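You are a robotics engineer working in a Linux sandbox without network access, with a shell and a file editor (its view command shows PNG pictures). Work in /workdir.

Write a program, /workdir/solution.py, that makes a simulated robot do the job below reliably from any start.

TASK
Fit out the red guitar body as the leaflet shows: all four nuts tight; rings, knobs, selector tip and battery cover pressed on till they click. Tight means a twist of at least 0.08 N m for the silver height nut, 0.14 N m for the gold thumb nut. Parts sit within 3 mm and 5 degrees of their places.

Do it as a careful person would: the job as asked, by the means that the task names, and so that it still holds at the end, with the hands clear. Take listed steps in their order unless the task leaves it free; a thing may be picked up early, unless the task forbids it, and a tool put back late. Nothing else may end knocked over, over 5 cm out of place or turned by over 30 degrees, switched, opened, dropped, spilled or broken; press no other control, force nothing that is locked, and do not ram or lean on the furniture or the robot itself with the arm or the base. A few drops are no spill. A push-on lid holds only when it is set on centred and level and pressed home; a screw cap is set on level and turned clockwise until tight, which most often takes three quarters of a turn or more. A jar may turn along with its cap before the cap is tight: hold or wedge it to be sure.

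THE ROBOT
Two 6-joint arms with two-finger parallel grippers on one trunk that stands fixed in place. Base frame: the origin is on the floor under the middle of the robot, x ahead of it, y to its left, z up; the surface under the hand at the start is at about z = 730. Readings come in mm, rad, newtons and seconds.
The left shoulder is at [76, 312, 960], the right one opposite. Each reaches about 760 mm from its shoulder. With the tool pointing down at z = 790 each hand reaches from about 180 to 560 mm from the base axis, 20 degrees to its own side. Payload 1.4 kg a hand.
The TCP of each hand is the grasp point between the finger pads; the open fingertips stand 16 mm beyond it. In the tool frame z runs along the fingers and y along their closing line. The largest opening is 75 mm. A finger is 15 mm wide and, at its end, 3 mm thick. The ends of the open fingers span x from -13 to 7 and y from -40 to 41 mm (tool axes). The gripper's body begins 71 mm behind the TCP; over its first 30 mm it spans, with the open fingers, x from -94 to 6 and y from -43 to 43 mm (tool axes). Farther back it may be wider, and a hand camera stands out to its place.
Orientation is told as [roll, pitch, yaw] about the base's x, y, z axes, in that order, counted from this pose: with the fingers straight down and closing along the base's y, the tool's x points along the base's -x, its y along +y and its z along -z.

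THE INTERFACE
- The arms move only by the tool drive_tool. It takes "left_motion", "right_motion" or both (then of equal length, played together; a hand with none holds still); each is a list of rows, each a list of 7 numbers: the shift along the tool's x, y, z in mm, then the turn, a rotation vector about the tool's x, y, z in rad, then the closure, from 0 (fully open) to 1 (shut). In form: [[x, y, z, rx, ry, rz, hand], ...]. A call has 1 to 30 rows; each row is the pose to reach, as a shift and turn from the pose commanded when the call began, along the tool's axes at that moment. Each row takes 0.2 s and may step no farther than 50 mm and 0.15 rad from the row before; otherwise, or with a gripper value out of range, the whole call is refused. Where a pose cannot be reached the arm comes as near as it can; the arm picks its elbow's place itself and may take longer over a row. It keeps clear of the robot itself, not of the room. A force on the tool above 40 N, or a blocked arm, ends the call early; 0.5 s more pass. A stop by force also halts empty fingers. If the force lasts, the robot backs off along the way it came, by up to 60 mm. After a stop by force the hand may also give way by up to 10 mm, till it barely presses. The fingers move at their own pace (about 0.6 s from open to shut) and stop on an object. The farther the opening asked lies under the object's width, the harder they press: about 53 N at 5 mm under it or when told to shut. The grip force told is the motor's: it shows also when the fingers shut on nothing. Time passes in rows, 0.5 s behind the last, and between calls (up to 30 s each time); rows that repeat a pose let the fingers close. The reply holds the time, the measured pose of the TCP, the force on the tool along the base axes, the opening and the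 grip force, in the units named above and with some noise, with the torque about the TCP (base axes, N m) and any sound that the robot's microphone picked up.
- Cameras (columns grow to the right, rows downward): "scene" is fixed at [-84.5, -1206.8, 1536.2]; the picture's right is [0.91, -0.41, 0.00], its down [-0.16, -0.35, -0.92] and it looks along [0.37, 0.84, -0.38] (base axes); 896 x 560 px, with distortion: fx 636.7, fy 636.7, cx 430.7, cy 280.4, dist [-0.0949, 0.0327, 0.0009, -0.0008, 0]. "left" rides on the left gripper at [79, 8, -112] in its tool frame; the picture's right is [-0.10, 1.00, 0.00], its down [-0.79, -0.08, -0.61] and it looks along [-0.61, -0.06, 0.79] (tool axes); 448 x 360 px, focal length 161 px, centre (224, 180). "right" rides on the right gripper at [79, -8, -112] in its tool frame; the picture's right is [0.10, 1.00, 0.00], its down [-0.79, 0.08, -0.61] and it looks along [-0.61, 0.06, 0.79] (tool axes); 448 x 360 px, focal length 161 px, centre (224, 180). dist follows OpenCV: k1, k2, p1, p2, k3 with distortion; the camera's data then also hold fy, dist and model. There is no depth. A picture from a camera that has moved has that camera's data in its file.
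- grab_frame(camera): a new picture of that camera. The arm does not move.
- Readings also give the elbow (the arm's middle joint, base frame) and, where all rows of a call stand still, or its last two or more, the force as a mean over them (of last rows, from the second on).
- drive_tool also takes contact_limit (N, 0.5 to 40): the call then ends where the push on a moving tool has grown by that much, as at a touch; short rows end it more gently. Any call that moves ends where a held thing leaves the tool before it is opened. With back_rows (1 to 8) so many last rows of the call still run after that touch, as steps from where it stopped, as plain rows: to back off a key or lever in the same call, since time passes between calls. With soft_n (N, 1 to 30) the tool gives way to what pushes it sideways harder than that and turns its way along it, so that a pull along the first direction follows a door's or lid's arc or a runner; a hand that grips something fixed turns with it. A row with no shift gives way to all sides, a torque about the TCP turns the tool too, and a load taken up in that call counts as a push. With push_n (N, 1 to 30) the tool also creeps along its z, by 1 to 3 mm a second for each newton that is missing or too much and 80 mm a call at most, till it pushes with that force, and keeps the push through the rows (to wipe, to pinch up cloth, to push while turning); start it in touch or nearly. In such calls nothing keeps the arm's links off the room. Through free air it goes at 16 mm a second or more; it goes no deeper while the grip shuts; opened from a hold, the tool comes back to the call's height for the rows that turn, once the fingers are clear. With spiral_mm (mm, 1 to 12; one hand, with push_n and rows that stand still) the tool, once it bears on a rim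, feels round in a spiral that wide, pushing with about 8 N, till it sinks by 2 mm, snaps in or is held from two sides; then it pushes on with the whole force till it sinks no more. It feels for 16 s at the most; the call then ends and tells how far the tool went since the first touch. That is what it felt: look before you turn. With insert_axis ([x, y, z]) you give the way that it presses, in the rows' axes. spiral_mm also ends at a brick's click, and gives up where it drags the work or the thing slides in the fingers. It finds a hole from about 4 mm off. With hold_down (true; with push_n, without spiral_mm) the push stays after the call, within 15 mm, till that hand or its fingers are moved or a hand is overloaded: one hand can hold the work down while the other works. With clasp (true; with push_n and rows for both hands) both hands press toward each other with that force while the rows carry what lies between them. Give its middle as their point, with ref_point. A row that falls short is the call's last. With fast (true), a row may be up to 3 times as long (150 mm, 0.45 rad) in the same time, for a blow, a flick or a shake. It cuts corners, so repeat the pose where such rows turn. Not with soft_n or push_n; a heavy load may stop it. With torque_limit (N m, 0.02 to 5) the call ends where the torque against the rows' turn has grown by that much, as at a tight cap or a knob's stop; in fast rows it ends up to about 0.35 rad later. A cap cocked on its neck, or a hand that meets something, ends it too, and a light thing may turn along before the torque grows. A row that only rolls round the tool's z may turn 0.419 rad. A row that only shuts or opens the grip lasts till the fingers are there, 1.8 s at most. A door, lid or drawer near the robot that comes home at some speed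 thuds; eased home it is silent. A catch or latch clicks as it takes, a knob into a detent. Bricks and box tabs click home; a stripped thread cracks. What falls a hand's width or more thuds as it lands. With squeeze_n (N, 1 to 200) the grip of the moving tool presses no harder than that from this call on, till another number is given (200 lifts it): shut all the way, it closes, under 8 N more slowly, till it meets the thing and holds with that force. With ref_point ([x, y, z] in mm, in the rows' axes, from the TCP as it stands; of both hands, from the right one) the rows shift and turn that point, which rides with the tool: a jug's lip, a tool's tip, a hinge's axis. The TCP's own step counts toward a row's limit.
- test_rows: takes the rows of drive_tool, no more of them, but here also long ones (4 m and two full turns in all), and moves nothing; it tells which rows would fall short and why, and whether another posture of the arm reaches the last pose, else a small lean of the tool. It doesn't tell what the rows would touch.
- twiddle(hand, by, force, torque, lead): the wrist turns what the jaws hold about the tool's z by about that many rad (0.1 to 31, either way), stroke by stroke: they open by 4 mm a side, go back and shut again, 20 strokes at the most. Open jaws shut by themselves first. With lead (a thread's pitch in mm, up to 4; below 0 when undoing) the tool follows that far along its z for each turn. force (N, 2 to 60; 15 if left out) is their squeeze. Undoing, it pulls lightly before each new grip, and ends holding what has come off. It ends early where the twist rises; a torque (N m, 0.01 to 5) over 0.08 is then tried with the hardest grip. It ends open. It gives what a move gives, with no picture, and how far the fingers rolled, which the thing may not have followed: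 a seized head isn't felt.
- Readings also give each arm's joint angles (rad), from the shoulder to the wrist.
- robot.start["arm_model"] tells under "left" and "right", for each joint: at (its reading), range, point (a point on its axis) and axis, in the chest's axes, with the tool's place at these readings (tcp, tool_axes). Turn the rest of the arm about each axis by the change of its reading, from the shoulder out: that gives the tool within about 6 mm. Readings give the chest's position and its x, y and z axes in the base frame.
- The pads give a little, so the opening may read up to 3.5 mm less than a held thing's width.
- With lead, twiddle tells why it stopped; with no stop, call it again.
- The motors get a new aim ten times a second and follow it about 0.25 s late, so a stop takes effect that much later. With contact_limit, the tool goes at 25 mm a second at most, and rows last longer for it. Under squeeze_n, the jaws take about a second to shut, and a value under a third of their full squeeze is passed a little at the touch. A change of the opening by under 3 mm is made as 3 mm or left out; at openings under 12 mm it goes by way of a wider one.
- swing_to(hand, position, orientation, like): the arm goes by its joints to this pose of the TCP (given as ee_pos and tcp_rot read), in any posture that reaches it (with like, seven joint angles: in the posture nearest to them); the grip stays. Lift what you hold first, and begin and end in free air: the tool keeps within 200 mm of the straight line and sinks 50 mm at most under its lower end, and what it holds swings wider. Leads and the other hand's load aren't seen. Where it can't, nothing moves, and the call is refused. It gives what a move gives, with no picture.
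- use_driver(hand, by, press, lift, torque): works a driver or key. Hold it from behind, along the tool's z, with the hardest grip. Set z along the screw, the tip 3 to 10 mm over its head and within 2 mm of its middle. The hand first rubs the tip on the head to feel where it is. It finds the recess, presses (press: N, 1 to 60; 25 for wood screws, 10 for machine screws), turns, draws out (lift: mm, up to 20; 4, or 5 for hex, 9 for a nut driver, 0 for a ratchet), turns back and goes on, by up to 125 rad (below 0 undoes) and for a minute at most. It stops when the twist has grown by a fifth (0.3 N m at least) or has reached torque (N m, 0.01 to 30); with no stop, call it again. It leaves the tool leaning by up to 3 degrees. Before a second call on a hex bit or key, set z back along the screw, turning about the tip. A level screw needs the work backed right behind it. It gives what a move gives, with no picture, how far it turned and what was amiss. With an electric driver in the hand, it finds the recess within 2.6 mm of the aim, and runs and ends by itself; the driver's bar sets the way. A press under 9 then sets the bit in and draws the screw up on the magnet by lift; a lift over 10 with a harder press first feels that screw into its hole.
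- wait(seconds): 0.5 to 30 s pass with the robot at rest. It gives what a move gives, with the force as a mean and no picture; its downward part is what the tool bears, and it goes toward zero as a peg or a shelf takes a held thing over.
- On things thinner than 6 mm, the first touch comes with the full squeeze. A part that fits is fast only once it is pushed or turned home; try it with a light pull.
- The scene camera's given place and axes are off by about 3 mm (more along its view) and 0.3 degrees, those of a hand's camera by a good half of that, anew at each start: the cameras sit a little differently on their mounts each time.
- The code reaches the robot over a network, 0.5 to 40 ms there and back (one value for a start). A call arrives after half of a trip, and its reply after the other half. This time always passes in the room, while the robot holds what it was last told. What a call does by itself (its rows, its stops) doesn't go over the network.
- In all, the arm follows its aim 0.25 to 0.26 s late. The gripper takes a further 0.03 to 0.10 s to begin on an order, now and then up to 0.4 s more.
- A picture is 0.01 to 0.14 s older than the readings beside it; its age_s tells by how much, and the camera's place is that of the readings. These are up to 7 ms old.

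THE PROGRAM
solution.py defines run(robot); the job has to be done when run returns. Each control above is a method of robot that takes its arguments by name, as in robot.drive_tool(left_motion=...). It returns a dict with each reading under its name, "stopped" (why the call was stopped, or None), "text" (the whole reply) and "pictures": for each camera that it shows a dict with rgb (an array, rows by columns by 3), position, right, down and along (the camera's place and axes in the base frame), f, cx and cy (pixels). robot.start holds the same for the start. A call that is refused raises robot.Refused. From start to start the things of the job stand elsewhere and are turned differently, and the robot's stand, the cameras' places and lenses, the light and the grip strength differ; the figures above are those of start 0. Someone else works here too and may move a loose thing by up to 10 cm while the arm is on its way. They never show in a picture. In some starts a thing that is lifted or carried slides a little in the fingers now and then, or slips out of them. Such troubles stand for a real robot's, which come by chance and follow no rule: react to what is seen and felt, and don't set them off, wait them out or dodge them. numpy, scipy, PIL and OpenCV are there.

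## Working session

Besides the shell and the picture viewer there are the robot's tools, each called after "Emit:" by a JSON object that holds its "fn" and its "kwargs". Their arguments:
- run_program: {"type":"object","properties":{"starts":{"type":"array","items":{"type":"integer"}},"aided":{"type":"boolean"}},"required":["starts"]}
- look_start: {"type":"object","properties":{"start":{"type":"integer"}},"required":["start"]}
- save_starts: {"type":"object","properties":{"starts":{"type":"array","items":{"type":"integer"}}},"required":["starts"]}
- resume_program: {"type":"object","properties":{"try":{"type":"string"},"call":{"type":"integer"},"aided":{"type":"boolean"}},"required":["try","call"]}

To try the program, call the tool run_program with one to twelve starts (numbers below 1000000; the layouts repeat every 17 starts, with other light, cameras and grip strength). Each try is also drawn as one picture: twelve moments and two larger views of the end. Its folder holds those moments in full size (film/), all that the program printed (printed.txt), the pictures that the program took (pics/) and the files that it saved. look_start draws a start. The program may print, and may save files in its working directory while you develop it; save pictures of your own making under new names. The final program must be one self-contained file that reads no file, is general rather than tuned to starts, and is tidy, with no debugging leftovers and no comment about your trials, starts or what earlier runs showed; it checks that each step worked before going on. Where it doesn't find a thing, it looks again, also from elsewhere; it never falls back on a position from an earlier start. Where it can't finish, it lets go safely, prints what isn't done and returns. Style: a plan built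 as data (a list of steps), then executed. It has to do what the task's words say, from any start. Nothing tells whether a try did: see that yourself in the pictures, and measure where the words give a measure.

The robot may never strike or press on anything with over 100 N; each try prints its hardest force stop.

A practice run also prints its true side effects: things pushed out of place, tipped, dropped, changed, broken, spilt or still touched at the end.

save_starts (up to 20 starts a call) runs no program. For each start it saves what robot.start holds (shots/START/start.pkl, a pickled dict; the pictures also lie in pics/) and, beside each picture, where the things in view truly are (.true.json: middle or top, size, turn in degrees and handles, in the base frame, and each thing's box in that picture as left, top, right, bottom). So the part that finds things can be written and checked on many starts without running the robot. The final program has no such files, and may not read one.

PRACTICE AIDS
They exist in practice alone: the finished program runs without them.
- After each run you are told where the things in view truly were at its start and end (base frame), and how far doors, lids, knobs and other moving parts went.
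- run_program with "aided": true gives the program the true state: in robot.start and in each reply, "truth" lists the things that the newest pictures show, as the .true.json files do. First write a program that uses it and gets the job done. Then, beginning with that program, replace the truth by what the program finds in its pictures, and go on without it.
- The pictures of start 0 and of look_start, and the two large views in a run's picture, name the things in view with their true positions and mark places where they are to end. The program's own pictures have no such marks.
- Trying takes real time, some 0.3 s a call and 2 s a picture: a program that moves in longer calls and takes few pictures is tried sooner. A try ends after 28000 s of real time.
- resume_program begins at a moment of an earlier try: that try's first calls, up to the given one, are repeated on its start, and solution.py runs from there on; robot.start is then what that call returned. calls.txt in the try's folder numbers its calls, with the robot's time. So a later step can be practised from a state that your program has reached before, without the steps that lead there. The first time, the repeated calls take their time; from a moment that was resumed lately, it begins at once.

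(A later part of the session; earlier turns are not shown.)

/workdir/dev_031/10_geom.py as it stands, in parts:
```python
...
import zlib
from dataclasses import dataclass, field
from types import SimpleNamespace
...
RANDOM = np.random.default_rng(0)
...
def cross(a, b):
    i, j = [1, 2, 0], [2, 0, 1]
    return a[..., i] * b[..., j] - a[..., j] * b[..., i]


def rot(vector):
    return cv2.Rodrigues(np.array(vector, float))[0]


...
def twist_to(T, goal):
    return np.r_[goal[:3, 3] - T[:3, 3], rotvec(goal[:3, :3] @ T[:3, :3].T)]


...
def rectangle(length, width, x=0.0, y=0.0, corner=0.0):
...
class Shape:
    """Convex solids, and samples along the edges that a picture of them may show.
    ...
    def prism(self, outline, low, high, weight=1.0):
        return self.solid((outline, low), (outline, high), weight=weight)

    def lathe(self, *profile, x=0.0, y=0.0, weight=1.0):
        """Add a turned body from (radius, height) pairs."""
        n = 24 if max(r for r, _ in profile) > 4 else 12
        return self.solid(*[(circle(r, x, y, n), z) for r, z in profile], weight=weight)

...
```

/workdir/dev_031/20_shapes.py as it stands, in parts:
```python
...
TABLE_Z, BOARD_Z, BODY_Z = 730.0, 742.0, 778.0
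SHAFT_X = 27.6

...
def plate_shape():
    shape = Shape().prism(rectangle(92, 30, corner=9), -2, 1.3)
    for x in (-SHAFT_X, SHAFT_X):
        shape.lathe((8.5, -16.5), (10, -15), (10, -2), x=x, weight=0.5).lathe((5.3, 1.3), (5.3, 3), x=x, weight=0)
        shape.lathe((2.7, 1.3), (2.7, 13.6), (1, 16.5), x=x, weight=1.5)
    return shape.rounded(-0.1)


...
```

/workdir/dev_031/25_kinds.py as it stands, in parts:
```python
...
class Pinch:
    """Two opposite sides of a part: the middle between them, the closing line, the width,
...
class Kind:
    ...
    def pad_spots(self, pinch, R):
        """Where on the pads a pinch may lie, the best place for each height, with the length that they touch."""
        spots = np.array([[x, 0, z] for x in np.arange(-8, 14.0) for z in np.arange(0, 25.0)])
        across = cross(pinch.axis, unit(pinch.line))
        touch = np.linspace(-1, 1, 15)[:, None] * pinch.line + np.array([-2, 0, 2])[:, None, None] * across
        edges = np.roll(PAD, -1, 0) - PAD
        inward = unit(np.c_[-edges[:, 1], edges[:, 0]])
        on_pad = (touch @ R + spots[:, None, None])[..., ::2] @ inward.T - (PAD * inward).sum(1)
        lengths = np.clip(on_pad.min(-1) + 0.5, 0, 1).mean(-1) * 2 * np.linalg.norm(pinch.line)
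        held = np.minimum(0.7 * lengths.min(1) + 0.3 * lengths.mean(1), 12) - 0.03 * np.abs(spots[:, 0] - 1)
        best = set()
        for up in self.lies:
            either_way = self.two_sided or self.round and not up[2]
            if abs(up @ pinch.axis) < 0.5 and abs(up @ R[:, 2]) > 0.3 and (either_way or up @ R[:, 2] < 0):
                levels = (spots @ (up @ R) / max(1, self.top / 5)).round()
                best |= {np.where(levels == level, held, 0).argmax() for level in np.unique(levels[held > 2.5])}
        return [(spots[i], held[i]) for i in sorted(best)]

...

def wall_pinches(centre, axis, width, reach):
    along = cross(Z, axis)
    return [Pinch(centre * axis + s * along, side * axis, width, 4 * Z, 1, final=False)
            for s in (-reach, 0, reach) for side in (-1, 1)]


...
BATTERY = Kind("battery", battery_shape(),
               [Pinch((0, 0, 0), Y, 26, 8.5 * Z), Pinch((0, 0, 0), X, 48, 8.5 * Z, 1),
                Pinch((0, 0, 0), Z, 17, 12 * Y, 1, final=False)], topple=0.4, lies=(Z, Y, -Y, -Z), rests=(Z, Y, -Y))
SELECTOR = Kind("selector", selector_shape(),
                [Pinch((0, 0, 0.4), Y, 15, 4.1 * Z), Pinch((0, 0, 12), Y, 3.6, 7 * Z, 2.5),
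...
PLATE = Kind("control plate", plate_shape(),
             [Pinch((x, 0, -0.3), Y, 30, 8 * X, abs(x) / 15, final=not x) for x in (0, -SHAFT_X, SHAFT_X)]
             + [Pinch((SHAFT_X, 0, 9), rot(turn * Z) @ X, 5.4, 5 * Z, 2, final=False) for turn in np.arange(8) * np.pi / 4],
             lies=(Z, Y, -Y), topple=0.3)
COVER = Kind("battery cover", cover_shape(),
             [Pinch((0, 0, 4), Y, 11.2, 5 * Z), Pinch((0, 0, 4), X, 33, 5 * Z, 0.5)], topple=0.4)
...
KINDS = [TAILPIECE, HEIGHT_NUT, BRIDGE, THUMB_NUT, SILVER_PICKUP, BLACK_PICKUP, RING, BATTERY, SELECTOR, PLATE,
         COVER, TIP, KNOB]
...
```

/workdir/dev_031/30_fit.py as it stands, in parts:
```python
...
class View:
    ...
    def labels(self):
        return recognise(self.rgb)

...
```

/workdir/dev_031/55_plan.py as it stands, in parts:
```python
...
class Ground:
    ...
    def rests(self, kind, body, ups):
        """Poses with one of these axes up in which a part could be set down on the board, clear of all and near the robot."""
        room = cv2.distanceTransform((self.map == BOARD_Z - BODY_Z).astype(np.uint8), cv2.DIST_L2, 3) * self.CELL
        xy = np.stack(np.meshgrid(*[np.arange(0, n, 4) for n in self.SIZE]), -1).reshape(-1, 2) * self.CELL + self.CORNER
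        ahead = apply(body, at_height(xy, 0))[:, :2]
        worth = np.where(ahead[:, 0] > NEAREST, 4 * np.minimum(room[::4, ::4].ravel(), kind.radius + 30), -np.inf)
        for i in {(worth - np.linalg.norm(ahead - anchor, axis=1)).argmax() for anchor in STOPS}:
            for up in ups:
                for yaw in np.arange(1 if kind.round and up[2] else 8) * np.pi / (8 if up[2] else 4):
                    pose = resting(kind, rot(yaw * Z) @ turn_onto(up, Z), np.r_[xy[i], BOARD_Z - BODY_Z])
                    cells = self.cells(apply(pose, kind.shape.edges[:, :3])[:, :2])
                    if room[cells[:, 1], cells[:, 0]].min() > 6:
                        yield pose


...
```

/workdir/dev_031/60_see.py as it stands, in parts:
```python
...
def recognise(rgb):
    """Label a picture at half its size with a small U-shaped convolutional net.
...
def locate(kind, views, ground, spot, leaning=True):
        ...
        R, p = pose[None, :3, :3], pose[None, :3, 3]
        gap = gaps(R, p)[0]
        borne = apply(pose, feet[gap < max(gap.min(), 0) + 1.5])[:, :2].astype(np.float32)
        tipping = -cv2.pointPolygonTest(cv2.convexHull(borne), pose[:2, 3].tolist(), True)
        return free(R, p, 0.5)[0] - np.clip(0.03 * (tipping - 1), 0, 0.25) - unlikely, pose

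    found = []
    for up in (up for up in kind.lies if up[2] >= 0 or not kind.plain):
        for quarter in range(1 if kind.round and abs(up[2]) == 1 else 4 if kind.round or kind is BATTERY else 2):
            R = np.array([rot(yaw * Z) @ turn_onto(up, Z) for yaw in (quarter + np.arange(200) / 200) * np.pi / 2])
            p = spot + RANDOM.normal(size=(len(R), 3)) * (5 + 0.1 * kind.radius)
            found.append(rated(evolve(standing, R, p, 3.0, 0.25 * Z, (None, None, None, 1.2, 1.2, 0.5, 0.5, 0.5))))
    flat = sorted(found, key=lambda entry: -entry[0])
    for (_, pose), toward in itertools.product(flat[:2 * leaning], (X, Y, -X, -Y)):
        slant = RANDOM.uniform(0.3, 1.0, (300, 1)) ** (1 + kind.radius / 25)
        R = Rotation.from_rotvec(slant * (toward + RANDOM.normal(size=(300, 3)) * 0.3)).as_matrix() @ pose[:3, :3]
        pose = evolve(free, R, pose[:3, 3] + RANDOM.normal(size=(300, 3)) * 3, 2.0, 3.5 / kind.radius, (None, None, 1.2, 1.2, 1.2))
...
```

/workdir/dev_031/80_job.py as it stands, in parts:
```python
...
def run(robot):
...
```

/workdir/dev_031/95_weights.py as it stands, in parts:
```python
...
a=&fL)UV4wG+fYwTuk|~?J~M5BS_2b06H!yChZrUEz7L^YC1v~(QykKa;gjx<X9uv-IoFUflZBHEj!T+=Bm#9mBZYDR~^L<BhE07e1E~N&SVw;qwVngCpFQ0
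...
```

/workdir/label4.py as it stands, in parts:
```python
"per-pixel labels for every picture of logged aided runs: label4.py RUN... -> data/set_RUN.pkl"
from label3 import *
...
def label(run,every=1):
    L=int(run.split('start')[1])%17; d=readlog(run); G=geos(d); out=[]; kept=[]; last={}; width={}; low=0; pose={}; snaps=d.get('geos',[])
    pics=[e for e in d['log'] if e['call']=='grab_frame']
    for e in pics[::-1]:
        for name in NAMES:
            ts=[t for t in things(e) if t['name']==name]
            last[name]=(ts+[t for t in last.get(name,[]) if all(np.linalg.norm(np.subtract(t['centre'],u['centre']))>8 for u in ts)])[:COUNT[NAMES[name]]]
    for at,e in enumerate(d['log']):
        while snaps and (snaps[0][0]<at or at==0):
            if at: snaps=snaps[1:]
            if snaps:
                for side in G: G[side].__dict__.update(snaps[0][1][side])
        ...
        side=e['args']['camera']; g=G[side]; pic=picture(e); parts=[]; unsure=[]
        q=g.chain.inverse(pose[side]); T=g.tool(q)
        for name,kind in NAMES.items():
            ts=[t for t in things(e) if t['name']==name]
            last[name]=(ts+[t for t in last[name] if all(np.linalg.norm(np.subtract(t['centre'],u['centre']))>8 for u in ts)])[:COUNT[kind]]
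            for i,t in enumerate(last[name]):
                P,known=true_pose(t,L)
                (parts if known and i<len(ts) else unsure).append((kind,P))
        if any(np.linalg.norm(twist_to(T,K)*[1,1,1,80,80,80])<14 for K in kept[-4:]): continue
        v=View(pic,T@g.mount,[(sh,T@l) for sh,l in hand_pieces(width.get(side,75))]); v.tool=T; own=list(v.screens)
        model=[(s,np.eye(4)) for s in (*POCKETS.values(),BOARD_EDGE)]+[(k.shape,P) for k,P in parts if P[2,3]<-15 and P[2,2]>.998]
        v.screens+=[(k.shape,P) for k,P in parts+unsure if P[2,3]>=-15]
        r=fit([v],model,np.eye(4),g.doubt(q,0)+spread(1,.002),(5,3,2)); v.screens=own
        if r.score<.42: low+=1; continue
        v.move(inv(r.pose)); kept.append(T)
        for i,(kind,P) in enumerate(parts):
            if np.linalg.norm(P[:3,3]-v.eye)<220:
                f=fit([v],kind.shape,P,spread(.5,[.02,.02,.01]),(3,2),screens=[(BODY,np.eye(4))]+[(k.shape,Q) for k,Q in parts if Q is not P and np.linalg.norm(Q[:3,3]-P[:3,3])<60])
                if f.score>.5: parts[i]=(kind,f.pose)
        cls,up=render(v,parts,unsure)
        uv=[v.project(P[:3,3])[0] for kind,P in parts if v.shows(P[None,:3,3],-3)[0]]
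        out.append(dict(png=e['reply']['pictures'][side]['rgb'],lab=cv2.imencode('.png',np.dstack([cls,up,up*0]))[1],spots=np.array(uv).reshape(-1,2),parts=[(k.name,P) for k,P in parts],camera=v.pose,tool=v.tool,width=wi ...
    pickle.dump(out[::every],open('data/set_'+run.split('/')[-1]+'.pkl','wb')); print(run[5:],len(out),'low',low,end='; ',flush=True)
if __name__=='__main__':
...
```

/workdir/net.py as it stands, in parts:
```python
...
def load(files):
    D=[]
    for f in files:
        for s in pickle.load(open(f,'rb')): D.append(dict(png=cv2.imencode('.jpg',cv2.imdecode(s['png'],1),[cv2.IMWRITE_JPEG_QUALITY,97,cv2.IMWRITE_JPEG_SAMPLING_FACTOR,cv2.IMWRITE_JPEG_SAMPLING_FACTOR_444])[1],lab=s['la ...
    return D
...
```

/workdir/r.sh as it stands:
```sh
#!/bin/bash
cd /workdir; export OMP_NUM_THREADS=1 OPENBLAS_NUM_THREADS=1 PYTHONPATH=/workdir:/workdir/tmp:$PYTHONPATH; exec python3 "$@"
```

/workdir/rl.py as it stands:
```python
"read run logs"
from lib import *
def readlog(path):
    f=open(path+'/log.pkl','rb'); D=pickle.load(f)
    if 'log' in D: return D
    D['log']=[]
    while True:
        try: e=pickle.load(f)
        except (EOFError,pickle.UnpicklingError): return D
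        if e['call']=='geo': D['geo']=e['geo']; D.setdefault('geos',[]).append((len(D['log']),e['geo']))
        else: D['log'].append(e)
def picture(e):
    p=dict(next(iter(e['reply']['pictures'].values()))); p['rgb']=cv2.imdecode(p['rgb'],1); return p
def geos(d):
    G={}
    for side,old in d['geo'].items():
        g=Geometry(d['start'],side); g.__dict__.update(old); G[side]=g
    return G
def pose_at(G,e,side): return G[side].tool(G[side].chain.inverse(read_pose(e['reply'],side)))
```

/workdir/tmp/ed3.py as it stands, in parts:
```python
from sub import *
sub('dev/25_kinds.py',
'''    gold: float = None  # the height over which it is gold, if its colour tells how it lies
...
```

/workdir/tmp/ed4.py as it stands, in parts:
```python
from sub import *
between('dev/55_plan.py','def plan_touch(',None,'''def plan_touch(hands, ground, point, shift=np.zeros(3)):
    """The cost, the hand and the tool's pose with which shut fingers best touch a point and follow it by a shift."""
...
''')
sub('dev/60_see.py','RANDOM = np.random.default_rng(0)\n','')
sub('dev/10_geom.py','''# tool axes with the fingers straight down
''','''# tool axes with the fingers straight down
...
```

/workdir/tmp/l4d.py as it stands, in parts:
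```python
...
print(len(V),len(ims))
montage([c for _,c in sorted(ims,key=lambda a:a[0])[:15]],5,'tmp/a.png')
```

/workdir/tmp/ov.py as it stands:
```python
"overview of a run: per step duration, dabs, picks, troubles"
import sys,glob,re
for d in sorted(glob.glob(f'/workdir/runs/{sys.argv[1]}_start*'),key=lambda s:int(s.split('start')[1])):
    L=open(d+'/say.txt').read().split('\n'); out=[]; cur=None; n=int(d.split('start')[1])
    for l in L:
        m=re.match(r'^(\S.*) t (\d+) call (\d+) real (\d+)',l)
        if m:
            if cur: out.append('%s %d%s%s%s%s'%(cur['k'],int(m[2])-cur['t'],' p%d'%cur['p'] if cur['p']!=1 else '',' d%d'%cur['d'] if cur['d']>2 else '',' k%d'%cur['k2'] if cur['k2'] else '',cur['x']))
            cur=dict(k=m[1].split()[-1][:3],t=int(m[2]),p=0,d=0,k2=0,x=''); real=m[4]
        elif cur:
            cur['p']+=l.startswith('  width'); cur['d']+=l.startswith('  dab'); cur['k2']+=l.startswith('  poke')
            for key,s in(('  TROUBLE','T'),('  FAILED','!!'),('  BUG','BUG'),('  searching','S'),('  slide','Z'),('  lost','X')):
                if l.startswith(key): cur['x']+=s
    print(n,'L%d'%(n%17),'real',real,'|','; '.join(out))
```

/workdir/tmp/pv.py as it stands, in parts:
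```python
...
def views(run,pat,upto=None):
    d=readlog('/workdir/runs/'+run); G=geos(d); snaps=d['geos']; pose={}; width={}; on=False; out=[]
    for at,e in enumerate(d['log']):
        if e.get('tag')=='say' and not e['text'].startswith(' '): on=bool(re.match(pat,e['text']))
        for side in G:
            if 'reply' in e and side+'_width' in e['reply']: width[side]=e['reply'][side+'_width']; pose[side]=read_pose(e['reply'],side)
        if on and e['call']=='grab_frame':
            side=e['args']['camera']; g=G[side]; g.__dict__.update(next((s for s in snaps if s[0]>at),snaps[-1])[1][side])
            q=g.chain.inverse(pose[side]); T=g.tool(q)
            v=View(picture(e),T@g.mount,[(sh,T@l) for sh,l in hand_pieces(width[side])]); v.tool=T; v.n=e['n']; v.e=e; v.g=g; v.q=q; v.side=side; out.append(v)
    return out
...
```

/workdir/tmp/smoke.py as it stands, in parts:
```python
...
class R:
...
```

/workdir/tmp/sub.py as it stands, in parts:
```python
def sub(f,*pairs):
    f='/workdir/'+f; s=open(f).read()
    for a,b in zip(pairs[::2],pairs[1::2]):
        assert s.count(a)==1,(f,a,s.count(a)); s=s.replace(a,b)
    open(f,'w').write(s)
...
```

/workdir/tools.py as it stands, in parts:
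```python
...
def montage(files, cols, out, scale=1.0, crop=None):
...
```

```bash
cd /workdir; python3 tmp/ov.py 031 | cut -c1-260 | head -70
```

```text
137 L1 real 2403 | nut 619; nut 452; tai 64; bri 77; nut 580 d8; nut 504 p2; pic 68; pic 70; rin 145 p2; rin 499 p2TTT; bat 116 p2; sel 51; pla 93; cov 86; tip 147 p3; kno 62; kno 70
138 L2 real 1947 | nut 522; nut 412; tai 61; bri 50; nut 556 p2; nut 445 p2; pic 66; pic 98; rin 141 p2; rin 60; bat 124 p2; sel 60; pla 119 p2; cov 130 p2; tip 109 p2; kno 120 p2; kno 109 d4
139 L3 real 2114 | nut 437; nut 405; tai 71; bri 63; nut 494; nut 663 p5 d5T; pic 78; pic 139 p2; rin 116 p2; rin 64; bat 146 p2; sel 90; pla 323 p5T; cov 151 p2; tip 111 p2; kno 122 d5; kno 64
140 L4 real 3137 | nut 678 d8; nut 513T; tai 65; bri 2108 p0SSSSTSSSSSSSTSSSSSSSSSSSTSSSSTSSSST!!; nut 573; nut 491 d3; pic 75; pic 150 p2; rin 70; rin 137 p2; bat 83; sel 54; pla 606 p0ZZZTZZTZZZZTZZZTT!!; cov 172 p2 d3; tip 103 p2; kno 0 p0; kno 10 p0
143 L7 real 2615 | nut 582 d6; nut 437; tai 95Z; bri 65; nut 518; nut 458 p2; pic 129 p2; pic 85; rin 126 p2; rin 69; bat 130 p2; sel 62; pla 185 p2; cov 132 p2; tip 96 p2; kno 323 p3 d11T; kno 743 p2STSSSTS
144 L8 real 3054 | nut 654 p2T; nut 2110 p2TTTTT!!; tai 90 p2TX; bri 62; nut 497; nut 489 p5TTZTZZTZT!!; pic 60; pic 168 p2; rin 140 p2; rin 69; bat 136 p2; sel 65; pla 139 p2; cov 145 p2; tip 97 p2; kno 132 p2; kno 131 p2
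145 L9 real 2561 | nut 395; nut 370; tai 54; bri 60; nut 432; nut 1229 p5 d5T; pic 54; pic 64; rin 126 p2; rin 73; bat 134 p2; sel 109 p2T; pla 129 p2; cov 121 p2; tip 113 p2; kno 147 p2; kno 534 p2 d25T
146 L10 real 2202 | nut 627 p2; nut 535 p2; tai 69; bri 48; nut 614; nut 486; pic 72; pic 135 p2; rin 147 p2; rin 128 p2; bat 53; sel 56; pla 150 p2; cov 121 p2; tip 142 p2 d3; kno 116 p2; kno 77
149 L13 real 1781 | nut 399; nut 358; tai 51; bri 39; nut 411; nut 408 p2TX; pic 54; pic 58; rin 105; rin 46; bat 112 p2; sel 53; pla 62; cov 114 p2; tip 484 p3ZZZZTZZZZ; kno 95; kno 95 d3
150 L14 real 2187 | nut 632 p2 d5; nut 433; tai 69; bri 95 d3; nut 418; nut 500 p3 d3; pic 58; pic 118 p2TX; rin 81; rin 134 p2; bat 270 p3TTX; sel 76; pla 64; cov 78; tip 101 p2; kno 65; kno 132 d5
151 L15 real 1691 | nut 440; nut 409; tai 66; bri 61; nut 465; nut 415; pic 82; pic 146 p3TX; rin 91 p2; rin 54; bat 123 p2; sel 57; pla 67; cov 121 p2; tip 101 p2; kno 73; kno 62
152 L16 real 1786 | nut 495 d5; nut 403; tai 63; bri 74; nut 450 d3; nut 433; pic 69; pic 136 p2; rin 116 p2; rin 113 p2; bat 48; sel 99 p2; pla 113 d4; cov 68; tip 127 p3; kno 69; kno 62
```

```bash
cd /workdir
cat > tmp/ed1.py <<'EOF'
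from sub import *
sub('dev/20_shapes.py','SHAFT_X = 27.6','SHAFT_X = 27.8',
'''    shape = Shape().prism(rectangle(92, 30, corner=9), -2, 1.3)
''','''    square, arched = rectangle(97.6, 29.9, corner=6.5), rectangle(97.6, 29.9, corner=13)
    shape = Shape().prism(np.vstack([square[square[:, 0] < 0], arched[arched[:, 0] > 0]]), -2, 1.0)
''','''.lathe((5.3, 1.3), (5.3, 3), x=x, weight=0)
        shape.lathe((2.7, 1.3),''','''.lathe((5.3, 1), (5.3, 3), x=x, weight=0)
        shape.lathe((2.7, 1),''')
sub('dev/25_kinds.py','''               [Pinch((0, 0, 0), Y, 26, 8.5 * Z), Pinch((0, 0, 0), X, 48, 8.5 * Z, 1),
                Pinch((0, 0, 0), Z, 17, 12 * Y, 1, final=False)], topple=0.4, lies=(Z, Y, -Y, -Z), rests=(Z, Y, -Y))
''','''               either_way(Pinch((0, 0, 0), Y, 26, 8.5 * Z), Pinch((0, 0, 0), X, 48, 8.5 * Z, 1),
                          Pinch((0, 0, 0), Z, 17, 12 * Y, 1, final=False)),
               1, topple=0.4, lies=(Z, Y, -Y, -Z), rests=(Z, Y, -Y))
''','''             [Pinch((x, 0, -0.3), Y, 30, 8 * X, abs(x) / 15, final=not x) for x in (0, -SHAFT_X, SHAFT_X)]
             + [Pinch((SHAFT_X, 0, 9), rot(turn * Z) @ X, 5.4, 5 * Z, 2, final=False) for turn in np.arange(8) * np.pi / 4],
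             lies=(Z, Y, -Y), topple=0.3)
''','''             either_way(*[Pinch((x, 0, -0.3), Y, 30, 8 * X, abs(x) / 15, final=not x) for x in (0, -SHAFT_X, SHAFT_X)],
                        *[Pinch((x, 0, 9), rot(turn * Z) @ X, 5.4, 5 * Z, 2, final=False)
                          for x in (-SHAFT_X, SHAFT_X) for turn in np.arange(4) * np.pi / 4]),
             1, lies=(Z, Y, -Y), topple=0.3)
''','''def wall_pinches(centre, axis, width, reach):
    along = cross(Z, axis)
    return [Pinch(centre * axis + s * along, side * axis, width, 4 * Z, 1, final=False)
            for s in (-reach, 0, reach) for side in (-1, 1)]
''','''def either_way(*pinches):
    """These pinches, with the hand one way round and the other."""
    return [replace(pinch, axis=side * pinch.axis) for pinch in pinches for side in (-1, 1)]


def wall_pinches(centre, axis, width, reach):
    return either_way(*[Pinch(centre * axis + s * cross(Z, axis), axis, width, 4 * Z, 1, final=False) for s in (-reach, 0, reach)])
''','''            either_way = self.two_sided or self.round and not up[2]
            if abs(up @ pinch.axis) < 0.5 and abs(up @ R[:, 2]) > 0.3 and (either_way or up @ R[:, 2] < 0):''','''            reversible = self.two_sided or self.round and not up[2]
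            if abs(up @ pinch.axis) < 0.5 and abs(up @ R[:, 2]) > 0.3 and (reversible or up @ R[:, 2] < 0):''')
sub('dev/10_geom.py','from dataclasses import dataclass, field','from dataclasses import dataclass, field, replace')
sub('dev/55_plan.py','''                for yaw in np.arange(1 if kind.round and up[2] else 8) * np.pi / (8 if up[2] else 4):
''','''                for yaw in np.arange(0, 2 / kind.turns, 1 / 8) * np.pi if up[2] else np.arange(8) * np.pi / 4:
''')
sub('dev/60_see.py','4 if kind.round or kind is BATTERY else 2','2 if kind.turns == 2 else 4')
EOF
./r.sh tmp/ed1.py; cat tmp/smoke.py | head -40; (./r.sh tmp/ex2.py 031 | tail -60 | cut -c1-200)
```

```text
"runs the fitting code against a perfect arm"
from rl import *
import lib
d=readlog('/workdir/runs/029_start119'); G=geos(d)
class R:
    start=d['start']; truth=None
    class Refused(Exception): pass
    def __init__(s): s.T={k:read_pose(s.start,k) for k in G}; s.w={k:75. for k in G}; s.rows=s.calls=0; s.tq=0; s.heard=None; s.part=20
    def rep(s):
        r={'stopped':None,'text':'','heard':s.heard}; s.heard=None; s.calls+=1
        for k,T in s.T.items(): r.update({k+'_ee_pos':T[:3,3].tolist(),k+'_tcp_rot':Rotation.from_matrix(T[:3,:3]@DOWN).as_euler('xyz').tolist(),k+'_width':s.w[k],k+'_joint angles':[0]*7,k+'_ft_force':[0,0,0],k+'_wrist_torque':[0,0,s.tq() if s.tq else 0.]})
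        return r
    def drive_tool(s,**kw):
        k='left' if 'left_motion' in kw else 'right'; rows=np.array(kw[k+'_motion']); P=[np.eye(4)]+[frame(r[:3],rot(r[3:6])) for r in rows]
        m=np.array([twist_to(a,b) for a,b in zip(P,P[1:])]); assert np.linalg.norm(m[:,:3],axis=1).max()<50 and np.linalg.norm(m[:,3:],axis=1).max()<.15
        s.T[k]=s.T[k]@P[-1]; s.rows+=len(rows); s.w[k]=max(s.part-1.3,75*(1-rows[-1,6])); return s.rep()
    def swing_to(s,**kw): return s.rep()
lib.last_stop=lib.truth_only=lib.against_truth=lambda *a:''
r=R(); b=Bench(r)
for h in b.hands: h.geometry.body=G[h.side].body; h.geometry.errors=np.r_[G[h.side].errors,0,0,0]; h.ground=b.bare; h.travel(PARKED,0)
b.look=b.look_at_body=lambda h:None; b.refit_load=lambda *a:0.; b.refit_base=lambda h,v,p:p.pose; b.inspect=lambda p,home:home
press=Hand.press
def press2(h,*a): r.heard='snap'; press(h,*a)
Hand.press=press2
def fetch(step,goal):
    part=Part(step.kind,resting(step.kind,np.eye(3),np.array([-200.,-130,-36]))); b.parts.append(part)
    m=plan_move(b.hands,b.ground(part),part,step,goal,None,1e3); b.use(m.hand); m.hand.travel(raised(m.tool,40)); r.part=m.width
    b.chart=Chart(b.bare,m.hand.geometry.body); b.pick(part,m); return m.hand
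b.fetch=fetch
PLAN[4].entry=PLAN[5].entry=7; b.reject=lambda *a:print('reject')
for step in PLAN[3:]:
    n=r.rows,r.calls; r.tq=lambda:.5 if step.thread and b.parts[-1].turned>37.7 else 0.
    b.recover=lambda:1/0; do_step(b,step); print(step.kind.name,r.rows-n[0],r.calls-n[1],flush=True)
start144 [2004] thumb nut [-122.   45.   22.] T 0 err 24.7 T0 
start144 [2008] thumb nut [-122.   45.   22.] T 0 err 22.6 T16 
start144 [2008, 2010] thumb nut [-122.   45.   22.] T 0 err 17.1 T90 
start144 [2024] thumb nut [-122.   45.   22.] T 0 err 16.3 T90 
start144 [2027] thumb nut [-122.   45.   22.] T 0 err 14.9 T0 
start144 [2027, 2030] thumb nut [-122.   45.   22.] T 0 err 14.9 T0 not shown
start144 [2030] thumb nut [-122.   45.   22.] T 0 err 19.2 T0 
start144 [2043] thumb nut [-122.   45.   22.] T 0 err 16.3 T90 
start144 [2046] thumb nut [-122.   45.   22.] T 0 err 14.4 T0 
start144 [2046, 2049] thumb nut [-122.   45.   22.] T 0 err 14.2 T0 not shown
start144 [2049] thumb nut [-122.   45.   22.] T 0 err 12.2 T0 
start144 [2049, 2053] thumb nut [-122.   45.   22.] T 0 err 15.9 T90 not shown
start144 [2053] thumb nut [-122.   45.   22.] T 0 err 18.3 T90 
start144 [2066] thumb nut [-122.   45.   22.] T 0 err 21.8 T16 
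start144 [2066, 2068] thumb nut [-122.   45.   22.] T 0 err 17.6 T90 
start144 [2071] thumb nut [-122.   45.   22.] T 0 err 16.3 T90 
start144 [2084] thumb nut [-122.   45.   22.] T 0 err 18.2 T88 
start144 [2087] thumb nut [-122.   45.   22.] T 0 err 23.3 T0 
start144 [2087, 2089] thumb nut [-122.   45.   22.] T 0 err 23.9 T0 
start144 [2102] thumb nut [-122.   45.   22.] T 0 err 16.3 T90 
start144 [2105] thumb nut [-122.   45.   22.] T 0 err 19.5 T90 
start144 [2105, 2108] thumb nut [-122.   45.   22.] T 0 err 14.5 T0 not shown
start144 [2108] thumb nut [-122.   45.   22.] T 0 err 16.3 T0 
start144 [2108, 2111] thumb nut [-122.   45.   22.] T 0 err 5.3 T43 
start144 [2108, 2111, 2114] thumb nut [-122.   45.   22.] T 0 err 16.6 T90 not shown
start144 [2114] thumb nut [-122.   45.   22.] T 0 err 17.0 T0 
start144 [2123] thumb nut [-122.   45.   22.] T 0 err 16.2 T90 
start144 [2137] thumb nut [-122.   45.   22.] T 0 err 17.0 T85 
start144 [2140] thumb nut [-122.   45.   22.] T 0 err 22.8 T15 
start144 [2140, 2142] thumb nut [-122.   45.   22.] T 0 err 24.2 T0 
031_start144 battery cover no truth True
031_start144 battery cover no truth True
031_start144 battery cover no truth True
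start145 [1497] control plate [304. 149. -24.] T 13 err 0.5 T8 
031_start145 battery cover no truth True
start146 [1363] control plate [436. -23. -24.] T 12 err 0.8 T17 
start146 [1388, 1391] control plate [ 231. -122.  -20.] T 0 err 0.8 T11 
031_start146 battery cover no truth True
031_start149 battery cover no truth True
031_start149 battery cover no truth True
start149 [1150] selector tip [116. 173. -42.] T 89 err 4.5 T0 
start149 [1169] selector tip [122. 173. -42.] T 89 err 5.6 T31 
start149 [1202] selector tip [131. 173. -42.] T 89 err 4.6 T0 
start149 [1237] selector tip [155. 171. -42.] T 88 err 4.3 T0 
start149 [1255] selector tip [158. 170. -42.] T 90 err 4.6 T28 
start150 [111, 114] height nut [-193. -134.  -32.] T 180 err 0.7 T0 not shown
start150 [114] height nut [-193. -134.  -32.] T 180 err 0.4 T0 not shown
start150 [811] thumb nut [-192. -133.  -26.] T 90 err 1.1 T90 not shown
start150 [1181] battery [386. 154. -34.] T 50 err 2.5 T121 
start150 [1181, 1184] battery [386. 154. -34.] T 50 err 5.0 T41 
start150 [1203, 1206] battery [-279. -132.  -28.] T 0 err 71.7 T0 not shown
start150 [1206] battery [-279. -132.  -28.] T 0 err 50.1 T90 not shown
start150 [1210] battery [-279. -132.  -28.] T 0 err 15.3 T91 not shown
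start151 [532, 536] thumb nut [-379. -154.  -30.] T 0 err 5.1 T90 not shown
031_start151 battery cover no truth True
031_start151 battery cover no truth True
031_start151 battery cover no truth True
031_start152 battery cover no truth True
031_start152 battery cover no truth True
{'height nut': (68, 4), 'tailpiece': (28, 2), 'bridge': (53, 31), 'thumb nut': (126, 53), 'silver pickup': (26, 2), 'black pickup': (44, 4), 'ring': (84, 7), 'battery': (60, 8), 'selector': (28, 3), '
```

```bash
cd /workdir; python3 - <<'EOF'
s=open('label4.py').read()
s=s.replace("""        if any(np.linalg.norm(twist_to(T,K)*[1,1,1,80,80,80])<14 for K in kept[-4:]): continue
""","""        if any(np.linalg.norm(twist_to(T,K)*[1,1,1,80,80,80])<14 for K in kept[-40:]): continue
        if e['n'] not in examined and RANDOM.random()>.12: continue
""")
s=s.replace("""    pics=[e for e in d['log'] if e['call']=='grab_frame']
""","""    pics=[e for e in d['log'] if e['call']=='grab_frame']; examined={n for e in d['log'] if e.get('tag')=='examine' for n,_,_ in e['views']}
""")
s=s.replace("""        out.append(dict(png=e['reply']['pictures'][side]['rgb'],""","""        c=cls[::2,::2]; p=np.dstack([1-v.labels[...,-2],v.labels[...,:-2]]); wrong=cv2.erode(((c<255)&(p.argmax(2)!=c)).astype(np.uint8),np.ones((2,2))).sum()
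        out.append(dict(weight=float(1+min(wrong/25,4)),png=cv2.imencode('.jpg',pic['rgb'],[cv2.IMWRITE_JPEG_QUALITY,98,cv2.IMWRITE_JPEG_SAMPLING_FACTOR,cv2.IMWRITE_JPEG_SAMPLING_FACTOR_444])[1],""")
s=s.replace("print(run[5:],len(out),'low',low,","print(run[5:],len(out),'low',low,'w %.1f'%np.mean([o['weight'] for o in out]),")
open('label5.py','w').write(s)
EOF
time ./r.sh label5.py runs/031_start143 2>&1 | tail -5; cat label.py | head -30
```

```text
                             ~~~~~^^^^^^^^^^^^^^^^^^^^^^^^^^^^^^^^^^^^
  File "/workdir/label5.py", line 59, in label
    model=[(s,np.eye(4)) for s in (*POCKETS.values(),BOARD_EDGE)]+[(k.shape,P) for k,P in parts if P[2,3]<-15 and P[2,2]>.998]
                                                     ^^^^^^^^^^
NameError: name 'BOARD_EDGE' is not defined
"true camera poses and part poses for the pictures of aided runs -> data/RUN.pkl"
from rl import *
import os
exec(open('/workdir/exp/truth.py').read())
CEN={0:(517,-8),1:(567,-58),2:(567,42),3:(517,-8),4:(567,-58),5:(517,-8),6:(517,-58),7:(567,-8),8:(567,42),9:(467,42),10:(567,-108),11:(567,-58),12:(467,-8),13:(467,42),14:(467,-58),15:(517,-8),16:(467,-108)}
def body_of(L): return frame([*CEN[L],778],rot(-np.pi/2*Z))
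def pose_of(t,L,phi=0.):
    "the pose in the guitar frame, leaning toward phi"
    tilt=np.radians(t['tilt'] or 0); A=rot(tilt*np.array([-np.sin(phi),np.cos(phi),0])); yaw=np.radians(t['yaw'])
    n=np.array([-np.sin(yaw),np.cos(yaw),0]); a,b=n@A[:,0],n@A[:,1]; psi=np.arctan2(-a,b)
    R=A@rot(psi*Z)
    if R[:2,0]@[np.cos(yaw),np.sin(yaw)]<0: R=A@rot((psi+np.pi)*Z)
    return inv(body_of(L))@frame(t['centre'],R)
def things(e): return [t for t in e['reply'].get('truth') or [] if t['name'] in NAMES]
def cameras(run):
    L=int(run.split('start')[1])%17; d=readlog(run); shots=[]; pic=None
    for e in d['log']:
        if e['call']=='grab_frame': pic=e
        if e.get('tag') in ('cal','survey','part'):
            shots.append(dict(side=e['side'],q=e['q'],lag=e['lag'],width=e['width'],pic=pic['reply']['pictures'][e['side']],things=things(pic)))
    geos={}
    for side in ('left','right'):
        g=Geometry(d['start'],side); old=d['geo'][side]; g.mount=old['mount']; g.BASE_SPREAD=np.array([.3,.3,.5,.002,.002,.002]); g.reset(body_of(L))
        mine=[s for s in shots if s['side']==side]
        if not mine: continue
        g.sightings=old['sightings'][:-1]; q,lag,seen,w=old['sightings'][-1]
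        for k in range(2): g.learn(q,lag,np.eye(4),Fit(seen,w/2))
        for s in mine:
            p=dict(s['pic']); p['rgb']=cv2.imdecode(p['rgb'],1); s['picture']=p
        marks=[(s,np.eye(4)) for s in (*POCKETS.values(),BOARD_EDGE)]
real	0m0.704s
user	0m0.613s
sys	0m0.092s
```

```bash
cd /workdir; sed -i 's/model=\[(s,np.eye(4)) for s in (\*POCKETS.values(),BOARD_EDGE)\]/model=[(s,np.eye(4)) for s in POCKETS.values()]+BOARD_MARKS/' label5.py; time ./r.sh label5.py runs/031_start143 2>&1 | tail -5
```

```text
031_start143 80 low 0 w 3.6; 
real	0m13.627s
user	0m13.037s
sys	0m0.572s
```

```bash
cd /workdir; (./r.sh label5.py runs/030_start* > tmp/l30.txt 2>&1 &) ; ./r.sh label5.py runs/031_start* 2>&1 | tail -3; sleep 20; cat tmp/l30.txt | tail -3; du -shc data/set_03* | tail -1
```

```text
031_start137 63 low 1 w 4.1; 031_start138 63 low 0 w 3.5; 031_start139 75 low 0 w 3.9; 031_start140 91 low 4 w 3.9; 031_start143 78 low 0 w 3.7; 031_start144 93 low 0 w 4.3; 031_start145 75 low 0 w 3.8; 031_start146 65 low 1 w 3.5; 031_start149 78 low 0 w 3.6; 031_start150 73 low 0 w 3.7; 031_start151 63 low 0 w 3.5; 031_start152 56 low 1 w 3.5;                               ~~~~~~~^^^^^
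  File "<lib>", line 932, in doubt
ValueError: matmul: Input operand 1 has a mismatch in its core dimension 0, with gufunc signature (n?,k),(k,m?)->(n?,m?) (size 23 is different from 26)
96M	total
```

```bash
cd /workdir; sed -n 108,194p dev/40_arm.py
```

```text
    SPREAD = np.r_[0.01, [0.03] * 2, [0.05] * 3, 0.002, 0.002, 0.008, 0.01, 0.1, [0.3] * 3, [0.002] * 3, 0.3, 0.3, 0.001]
    USUAL = np.r_[np.zeros(6), 0.001, 0, 0.01, 0.02, -0.5, np.zeros(9)]
    BASE_SPREAD = np.array([30, 30, 3, 0.01, 0.01, 0.1])

    def __init__(self, start, side):
        self.chain = Chain(start, side)
        self.mount = inv(read_pose(start, side)) @ camera_pose(start["pictures"][side])
        self.mount[:3, 3] = 79, 7.7 * self.chain.mirror, -112.4
        self.reset(frame([0, 0, BODY_Z]))

    def reset(self, body):
        """Start anew from a rough pose of the body in the base frame."""
        self.body, self.errors, self.lessons = body, self.USUAL, 0
        self.cov = np.diag(np.r_[self.BASE_SPREAD, self.SPREAD] ** 2)
        self.loosen(0, 0)

    def loosen(self, board, body):
        """Sum up the sightings so far, and allow that the board, and the body on it, have since moved about so far."""
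        self.cov[:6, :6] += spread([board, board, 0], [0, 0, board / 400])
        self.cov[-3:, -3:] += np.diag([body, body, body / 170]) ** 2
        self.prior, self.sightings = (self.body, self.errors, np.linalg.inv(self.cov)), []

    def basis(self, q, lag):
        return np.c_[np.eye(6), np.diag(self.chain.gravity(q))[:, 1:5], np.eye(6)[:, 0] * lag]

    def true_joints(self, q, lag):
        return q - FLEX * lag + self.basis(q, lag) @ self.errors[:11]

    def seat(self):
        return frame(self.errors[11:14], rot(self.errors[14:17]))

    def marks(self, on_body):
        """The pose of the body's marks, or of the board's."""
        return frame([*self.errors[17:19], 0], rot(self.errors[19] * Z)) if on_body else np.eye(4)

    def tool(self, q, lag=0.0):
        return inv(self.body) @ self.chain.forward(self.true_joints(q, lag)) @ self.seat()

    def rough_joints(self, goals):
        """About the readings for each of these tool poses; NaN where the arm can't take it."""
        T = self.body @ goals
        return np.where(self.chain.clear(T)[..., None] > 8, self.chain.inverse(T) - self.errors[:6], np.nan)

    def joints(self, goal):
        """The readings at which the tool is truly at the goal."""
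        q = self.chain.inverse(self.body @ goal @ inv(self.seat()))
        return q - self.basis(q - self.errors[:6], 0.0) @ self.errors[:11] if np.isfinite(q).all() else q

    def slope(self, q, lag, origin=np.zeros(3), on_body=False):
        """How the unknowns move a frame at this origin that rides with the hand, over the board or over the body."""
        basis, T = self.basis(q, lag), self.tool(q, lag)
        back = np.kron(np.eye(2), self.body[:3, :3].T)
        joints = back @ self.chain.jacobian(self.true_joints(q, lag), apply(self.body, origin))
        seat = carry(T[:3, 3], origin) @ np.kron(np.eye(2), T[:3, :3])
        wobble = joints * [8e-4, 8e-4, 8e-4, 2e-3, 2e-3, 2e-3]
        away = -carry(np.zeros(3), origin)
        return np.c_[away @ back, joints @ basis, seat, away[:, [0, 1, 5]] * on_body], wobble @ wobble.T + spread(0.2, 5e-4)

    def doubt(self, q, lag, origin=np.zeros(3), on_body=False):
        """The covariance of where the hand's camera sees a frame at the origin."""
        J, noise = self.slope(q, lag, origin, on_body)
        return J @ self.cov @ J.T + noise

    def learn(self, q, lag, camera, result, on_body):
        """Take in a fit of marks to a picture that was taken to be from this camera pose."""
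        weight = result.information @ np.linalg.inv(np.eye(6) + self.slope(q, lag)[1] @ result.information)
        self.sightings.append((q, lag, inv(camera) @ result.pose, weight, on_body))
        self.lessons += 1
        for _ in range(2):
            body, errors, A = self.prior
            b = A @ np.r_[twist_to(self.body, body), errors - self.errors]
            for q, lag, seen, weight, on_body in self.sightings:
                miss = twist_to(self.marks(on_body), self.tool(q, lag) @ self.mount @ seen)
                J = self.slope(q, lag, on_body=on_body)[0]
                weight = weight / max(1, miss @ weight @ miss / 12) ** 0.5
                A, b = A + J.T @ weight @ J, b - J.T @ weight @ miss
            self.cov = np.linalg.inv(A)
            step = self.cov @ b
            self.body, self.errors = nudge(self.body, step[:6]), self.errors + step[6:]

    def fit_mount(self, pictures, width):
        """Find the camera's place on the hand from the outline of the open fingers."""
        pieces = [(shape.outline_only(), T) for shape, T in hand_pieces(width)[:2]]
        views = [View(picture, self.mount) for picture in pictures]
        result = fit(views, pieces, np.eye(4), spread(1.7, 0.002), (7, 5, 3, 2))
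        if result.score > 0.5:
            self.mount = inv(result.pose) @ self.mount
```

```bash
cd /workdir; python3 - <<'EOF'
s=open('label5.py').read()
s=s.replace("""        side=e['args']['camera']; g=G[side];""","""        side=e['args']['camera']; g=G[side]
        if len(g.errors)==17: g.errors=np.r_[g.errors,0,0,0]; g.cov=np.pad(g.cov,(0,3))
        pass;""")
open('label5.py','w').write(s)
EOF
(./r.sh label5.py runs/030_start1{19,20,21,22,24,25} > tmp/l30.txt 2>&1 &) ; ./r.sh label5.py runs/030_start1{26,27,28,29,30,31} 2>&1 | tail -3; sleep 10; cat tmp/l30.txt | tail -3
cat > tmp/worst.py <<'EOF'
from rl import *
R=[]
for f in sorted(glob.glob('data/set_03*'))[::int(sys.argv[1])]:
    for s in pickle.load(open(f,'rb'))[::2]:
        im=cv2.imdecode(s['png'],1); lab=cv2.imdecode(s['lab'],1)[...,0]; c=lab[::2,::2]; l=recognise(im); p=np.dstack([1-l[...,-2],l[...,:-2]]).argmax(2)
        w=cv2.erode(((c<255)&(p!=c)).astype(np.uint8),np.ones((2,2))); b=cv2.blur(w.astype(np.float32),(15,15)); j,i=np.unravel_index(b.argmax(),b.shape)
        if b.max()>.2:
            cut=lambda a:cv2.resize(cv2.getRectSubPix(a,(80,80),(2.*i,2.*j)),None,fx=2,fy=2,interpolation=cv2.INTER_NEAREST)
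            o=cut(np.ascontiguousarray(im[...,::-1])); L=cut(lab); 
            for k in np.unique(L):
                if k: cv2.drawContours(o,cv2.findContours((L==k).astype(np.uint8),cv2.RETR_LIST,cv2.CHAIN_APPROX_NONE)[0],-1,(0,255,0) if k<255 else (255,0,255),1)
            m=w>0; m[:max(j-8,0)]=0; m[j+8:]=0; m[:,:max(i-8,0)]=0; m[:,i+8:]=0
            nm=lambda k:'bg' if k==0 else KINDS[k-1].name[:7]
            cv2.putText(o,'%s %d'%(f[-7:-4],s['n']),(2,12),0,.4,(0,255,255),1); cv2.putText(o,'%s>%s'%(nm(np.bincount(c[m]).argmax()),nm(np.bincount(p[m]).argmax())),(2,154),0,.45,(0,255,255),1); R.append((b.max(),o))
R.sort(key=lambda r:-r[0]); print(len(R)); montage([o for _,o in R[::max(1,len(R)//54)][:54]],9,'tmp/a.png')
EOF
./r.sh tmp/worst.py 2
```

```text
030_start126 88 low 0 w 4.2; 030_start127 77 low 0 w 3.9; 030_start128 65 low 0 w 3.7; 030_start129 72 low 0 w 3.8; 030_start130 59 low 0 w 4.0; 030_start131 58 low 0 w 3.5; 030_start119 55 low 0 w 3.6; 030_start120 60 low 0 w 4.1; 030_start121 69 low 0 w 3.8; 030_start122 58 low 0 w 3.8; 030_start124 60 low 0 w 3.9; 030_start125 57 low 0 w 3.6; 238
```

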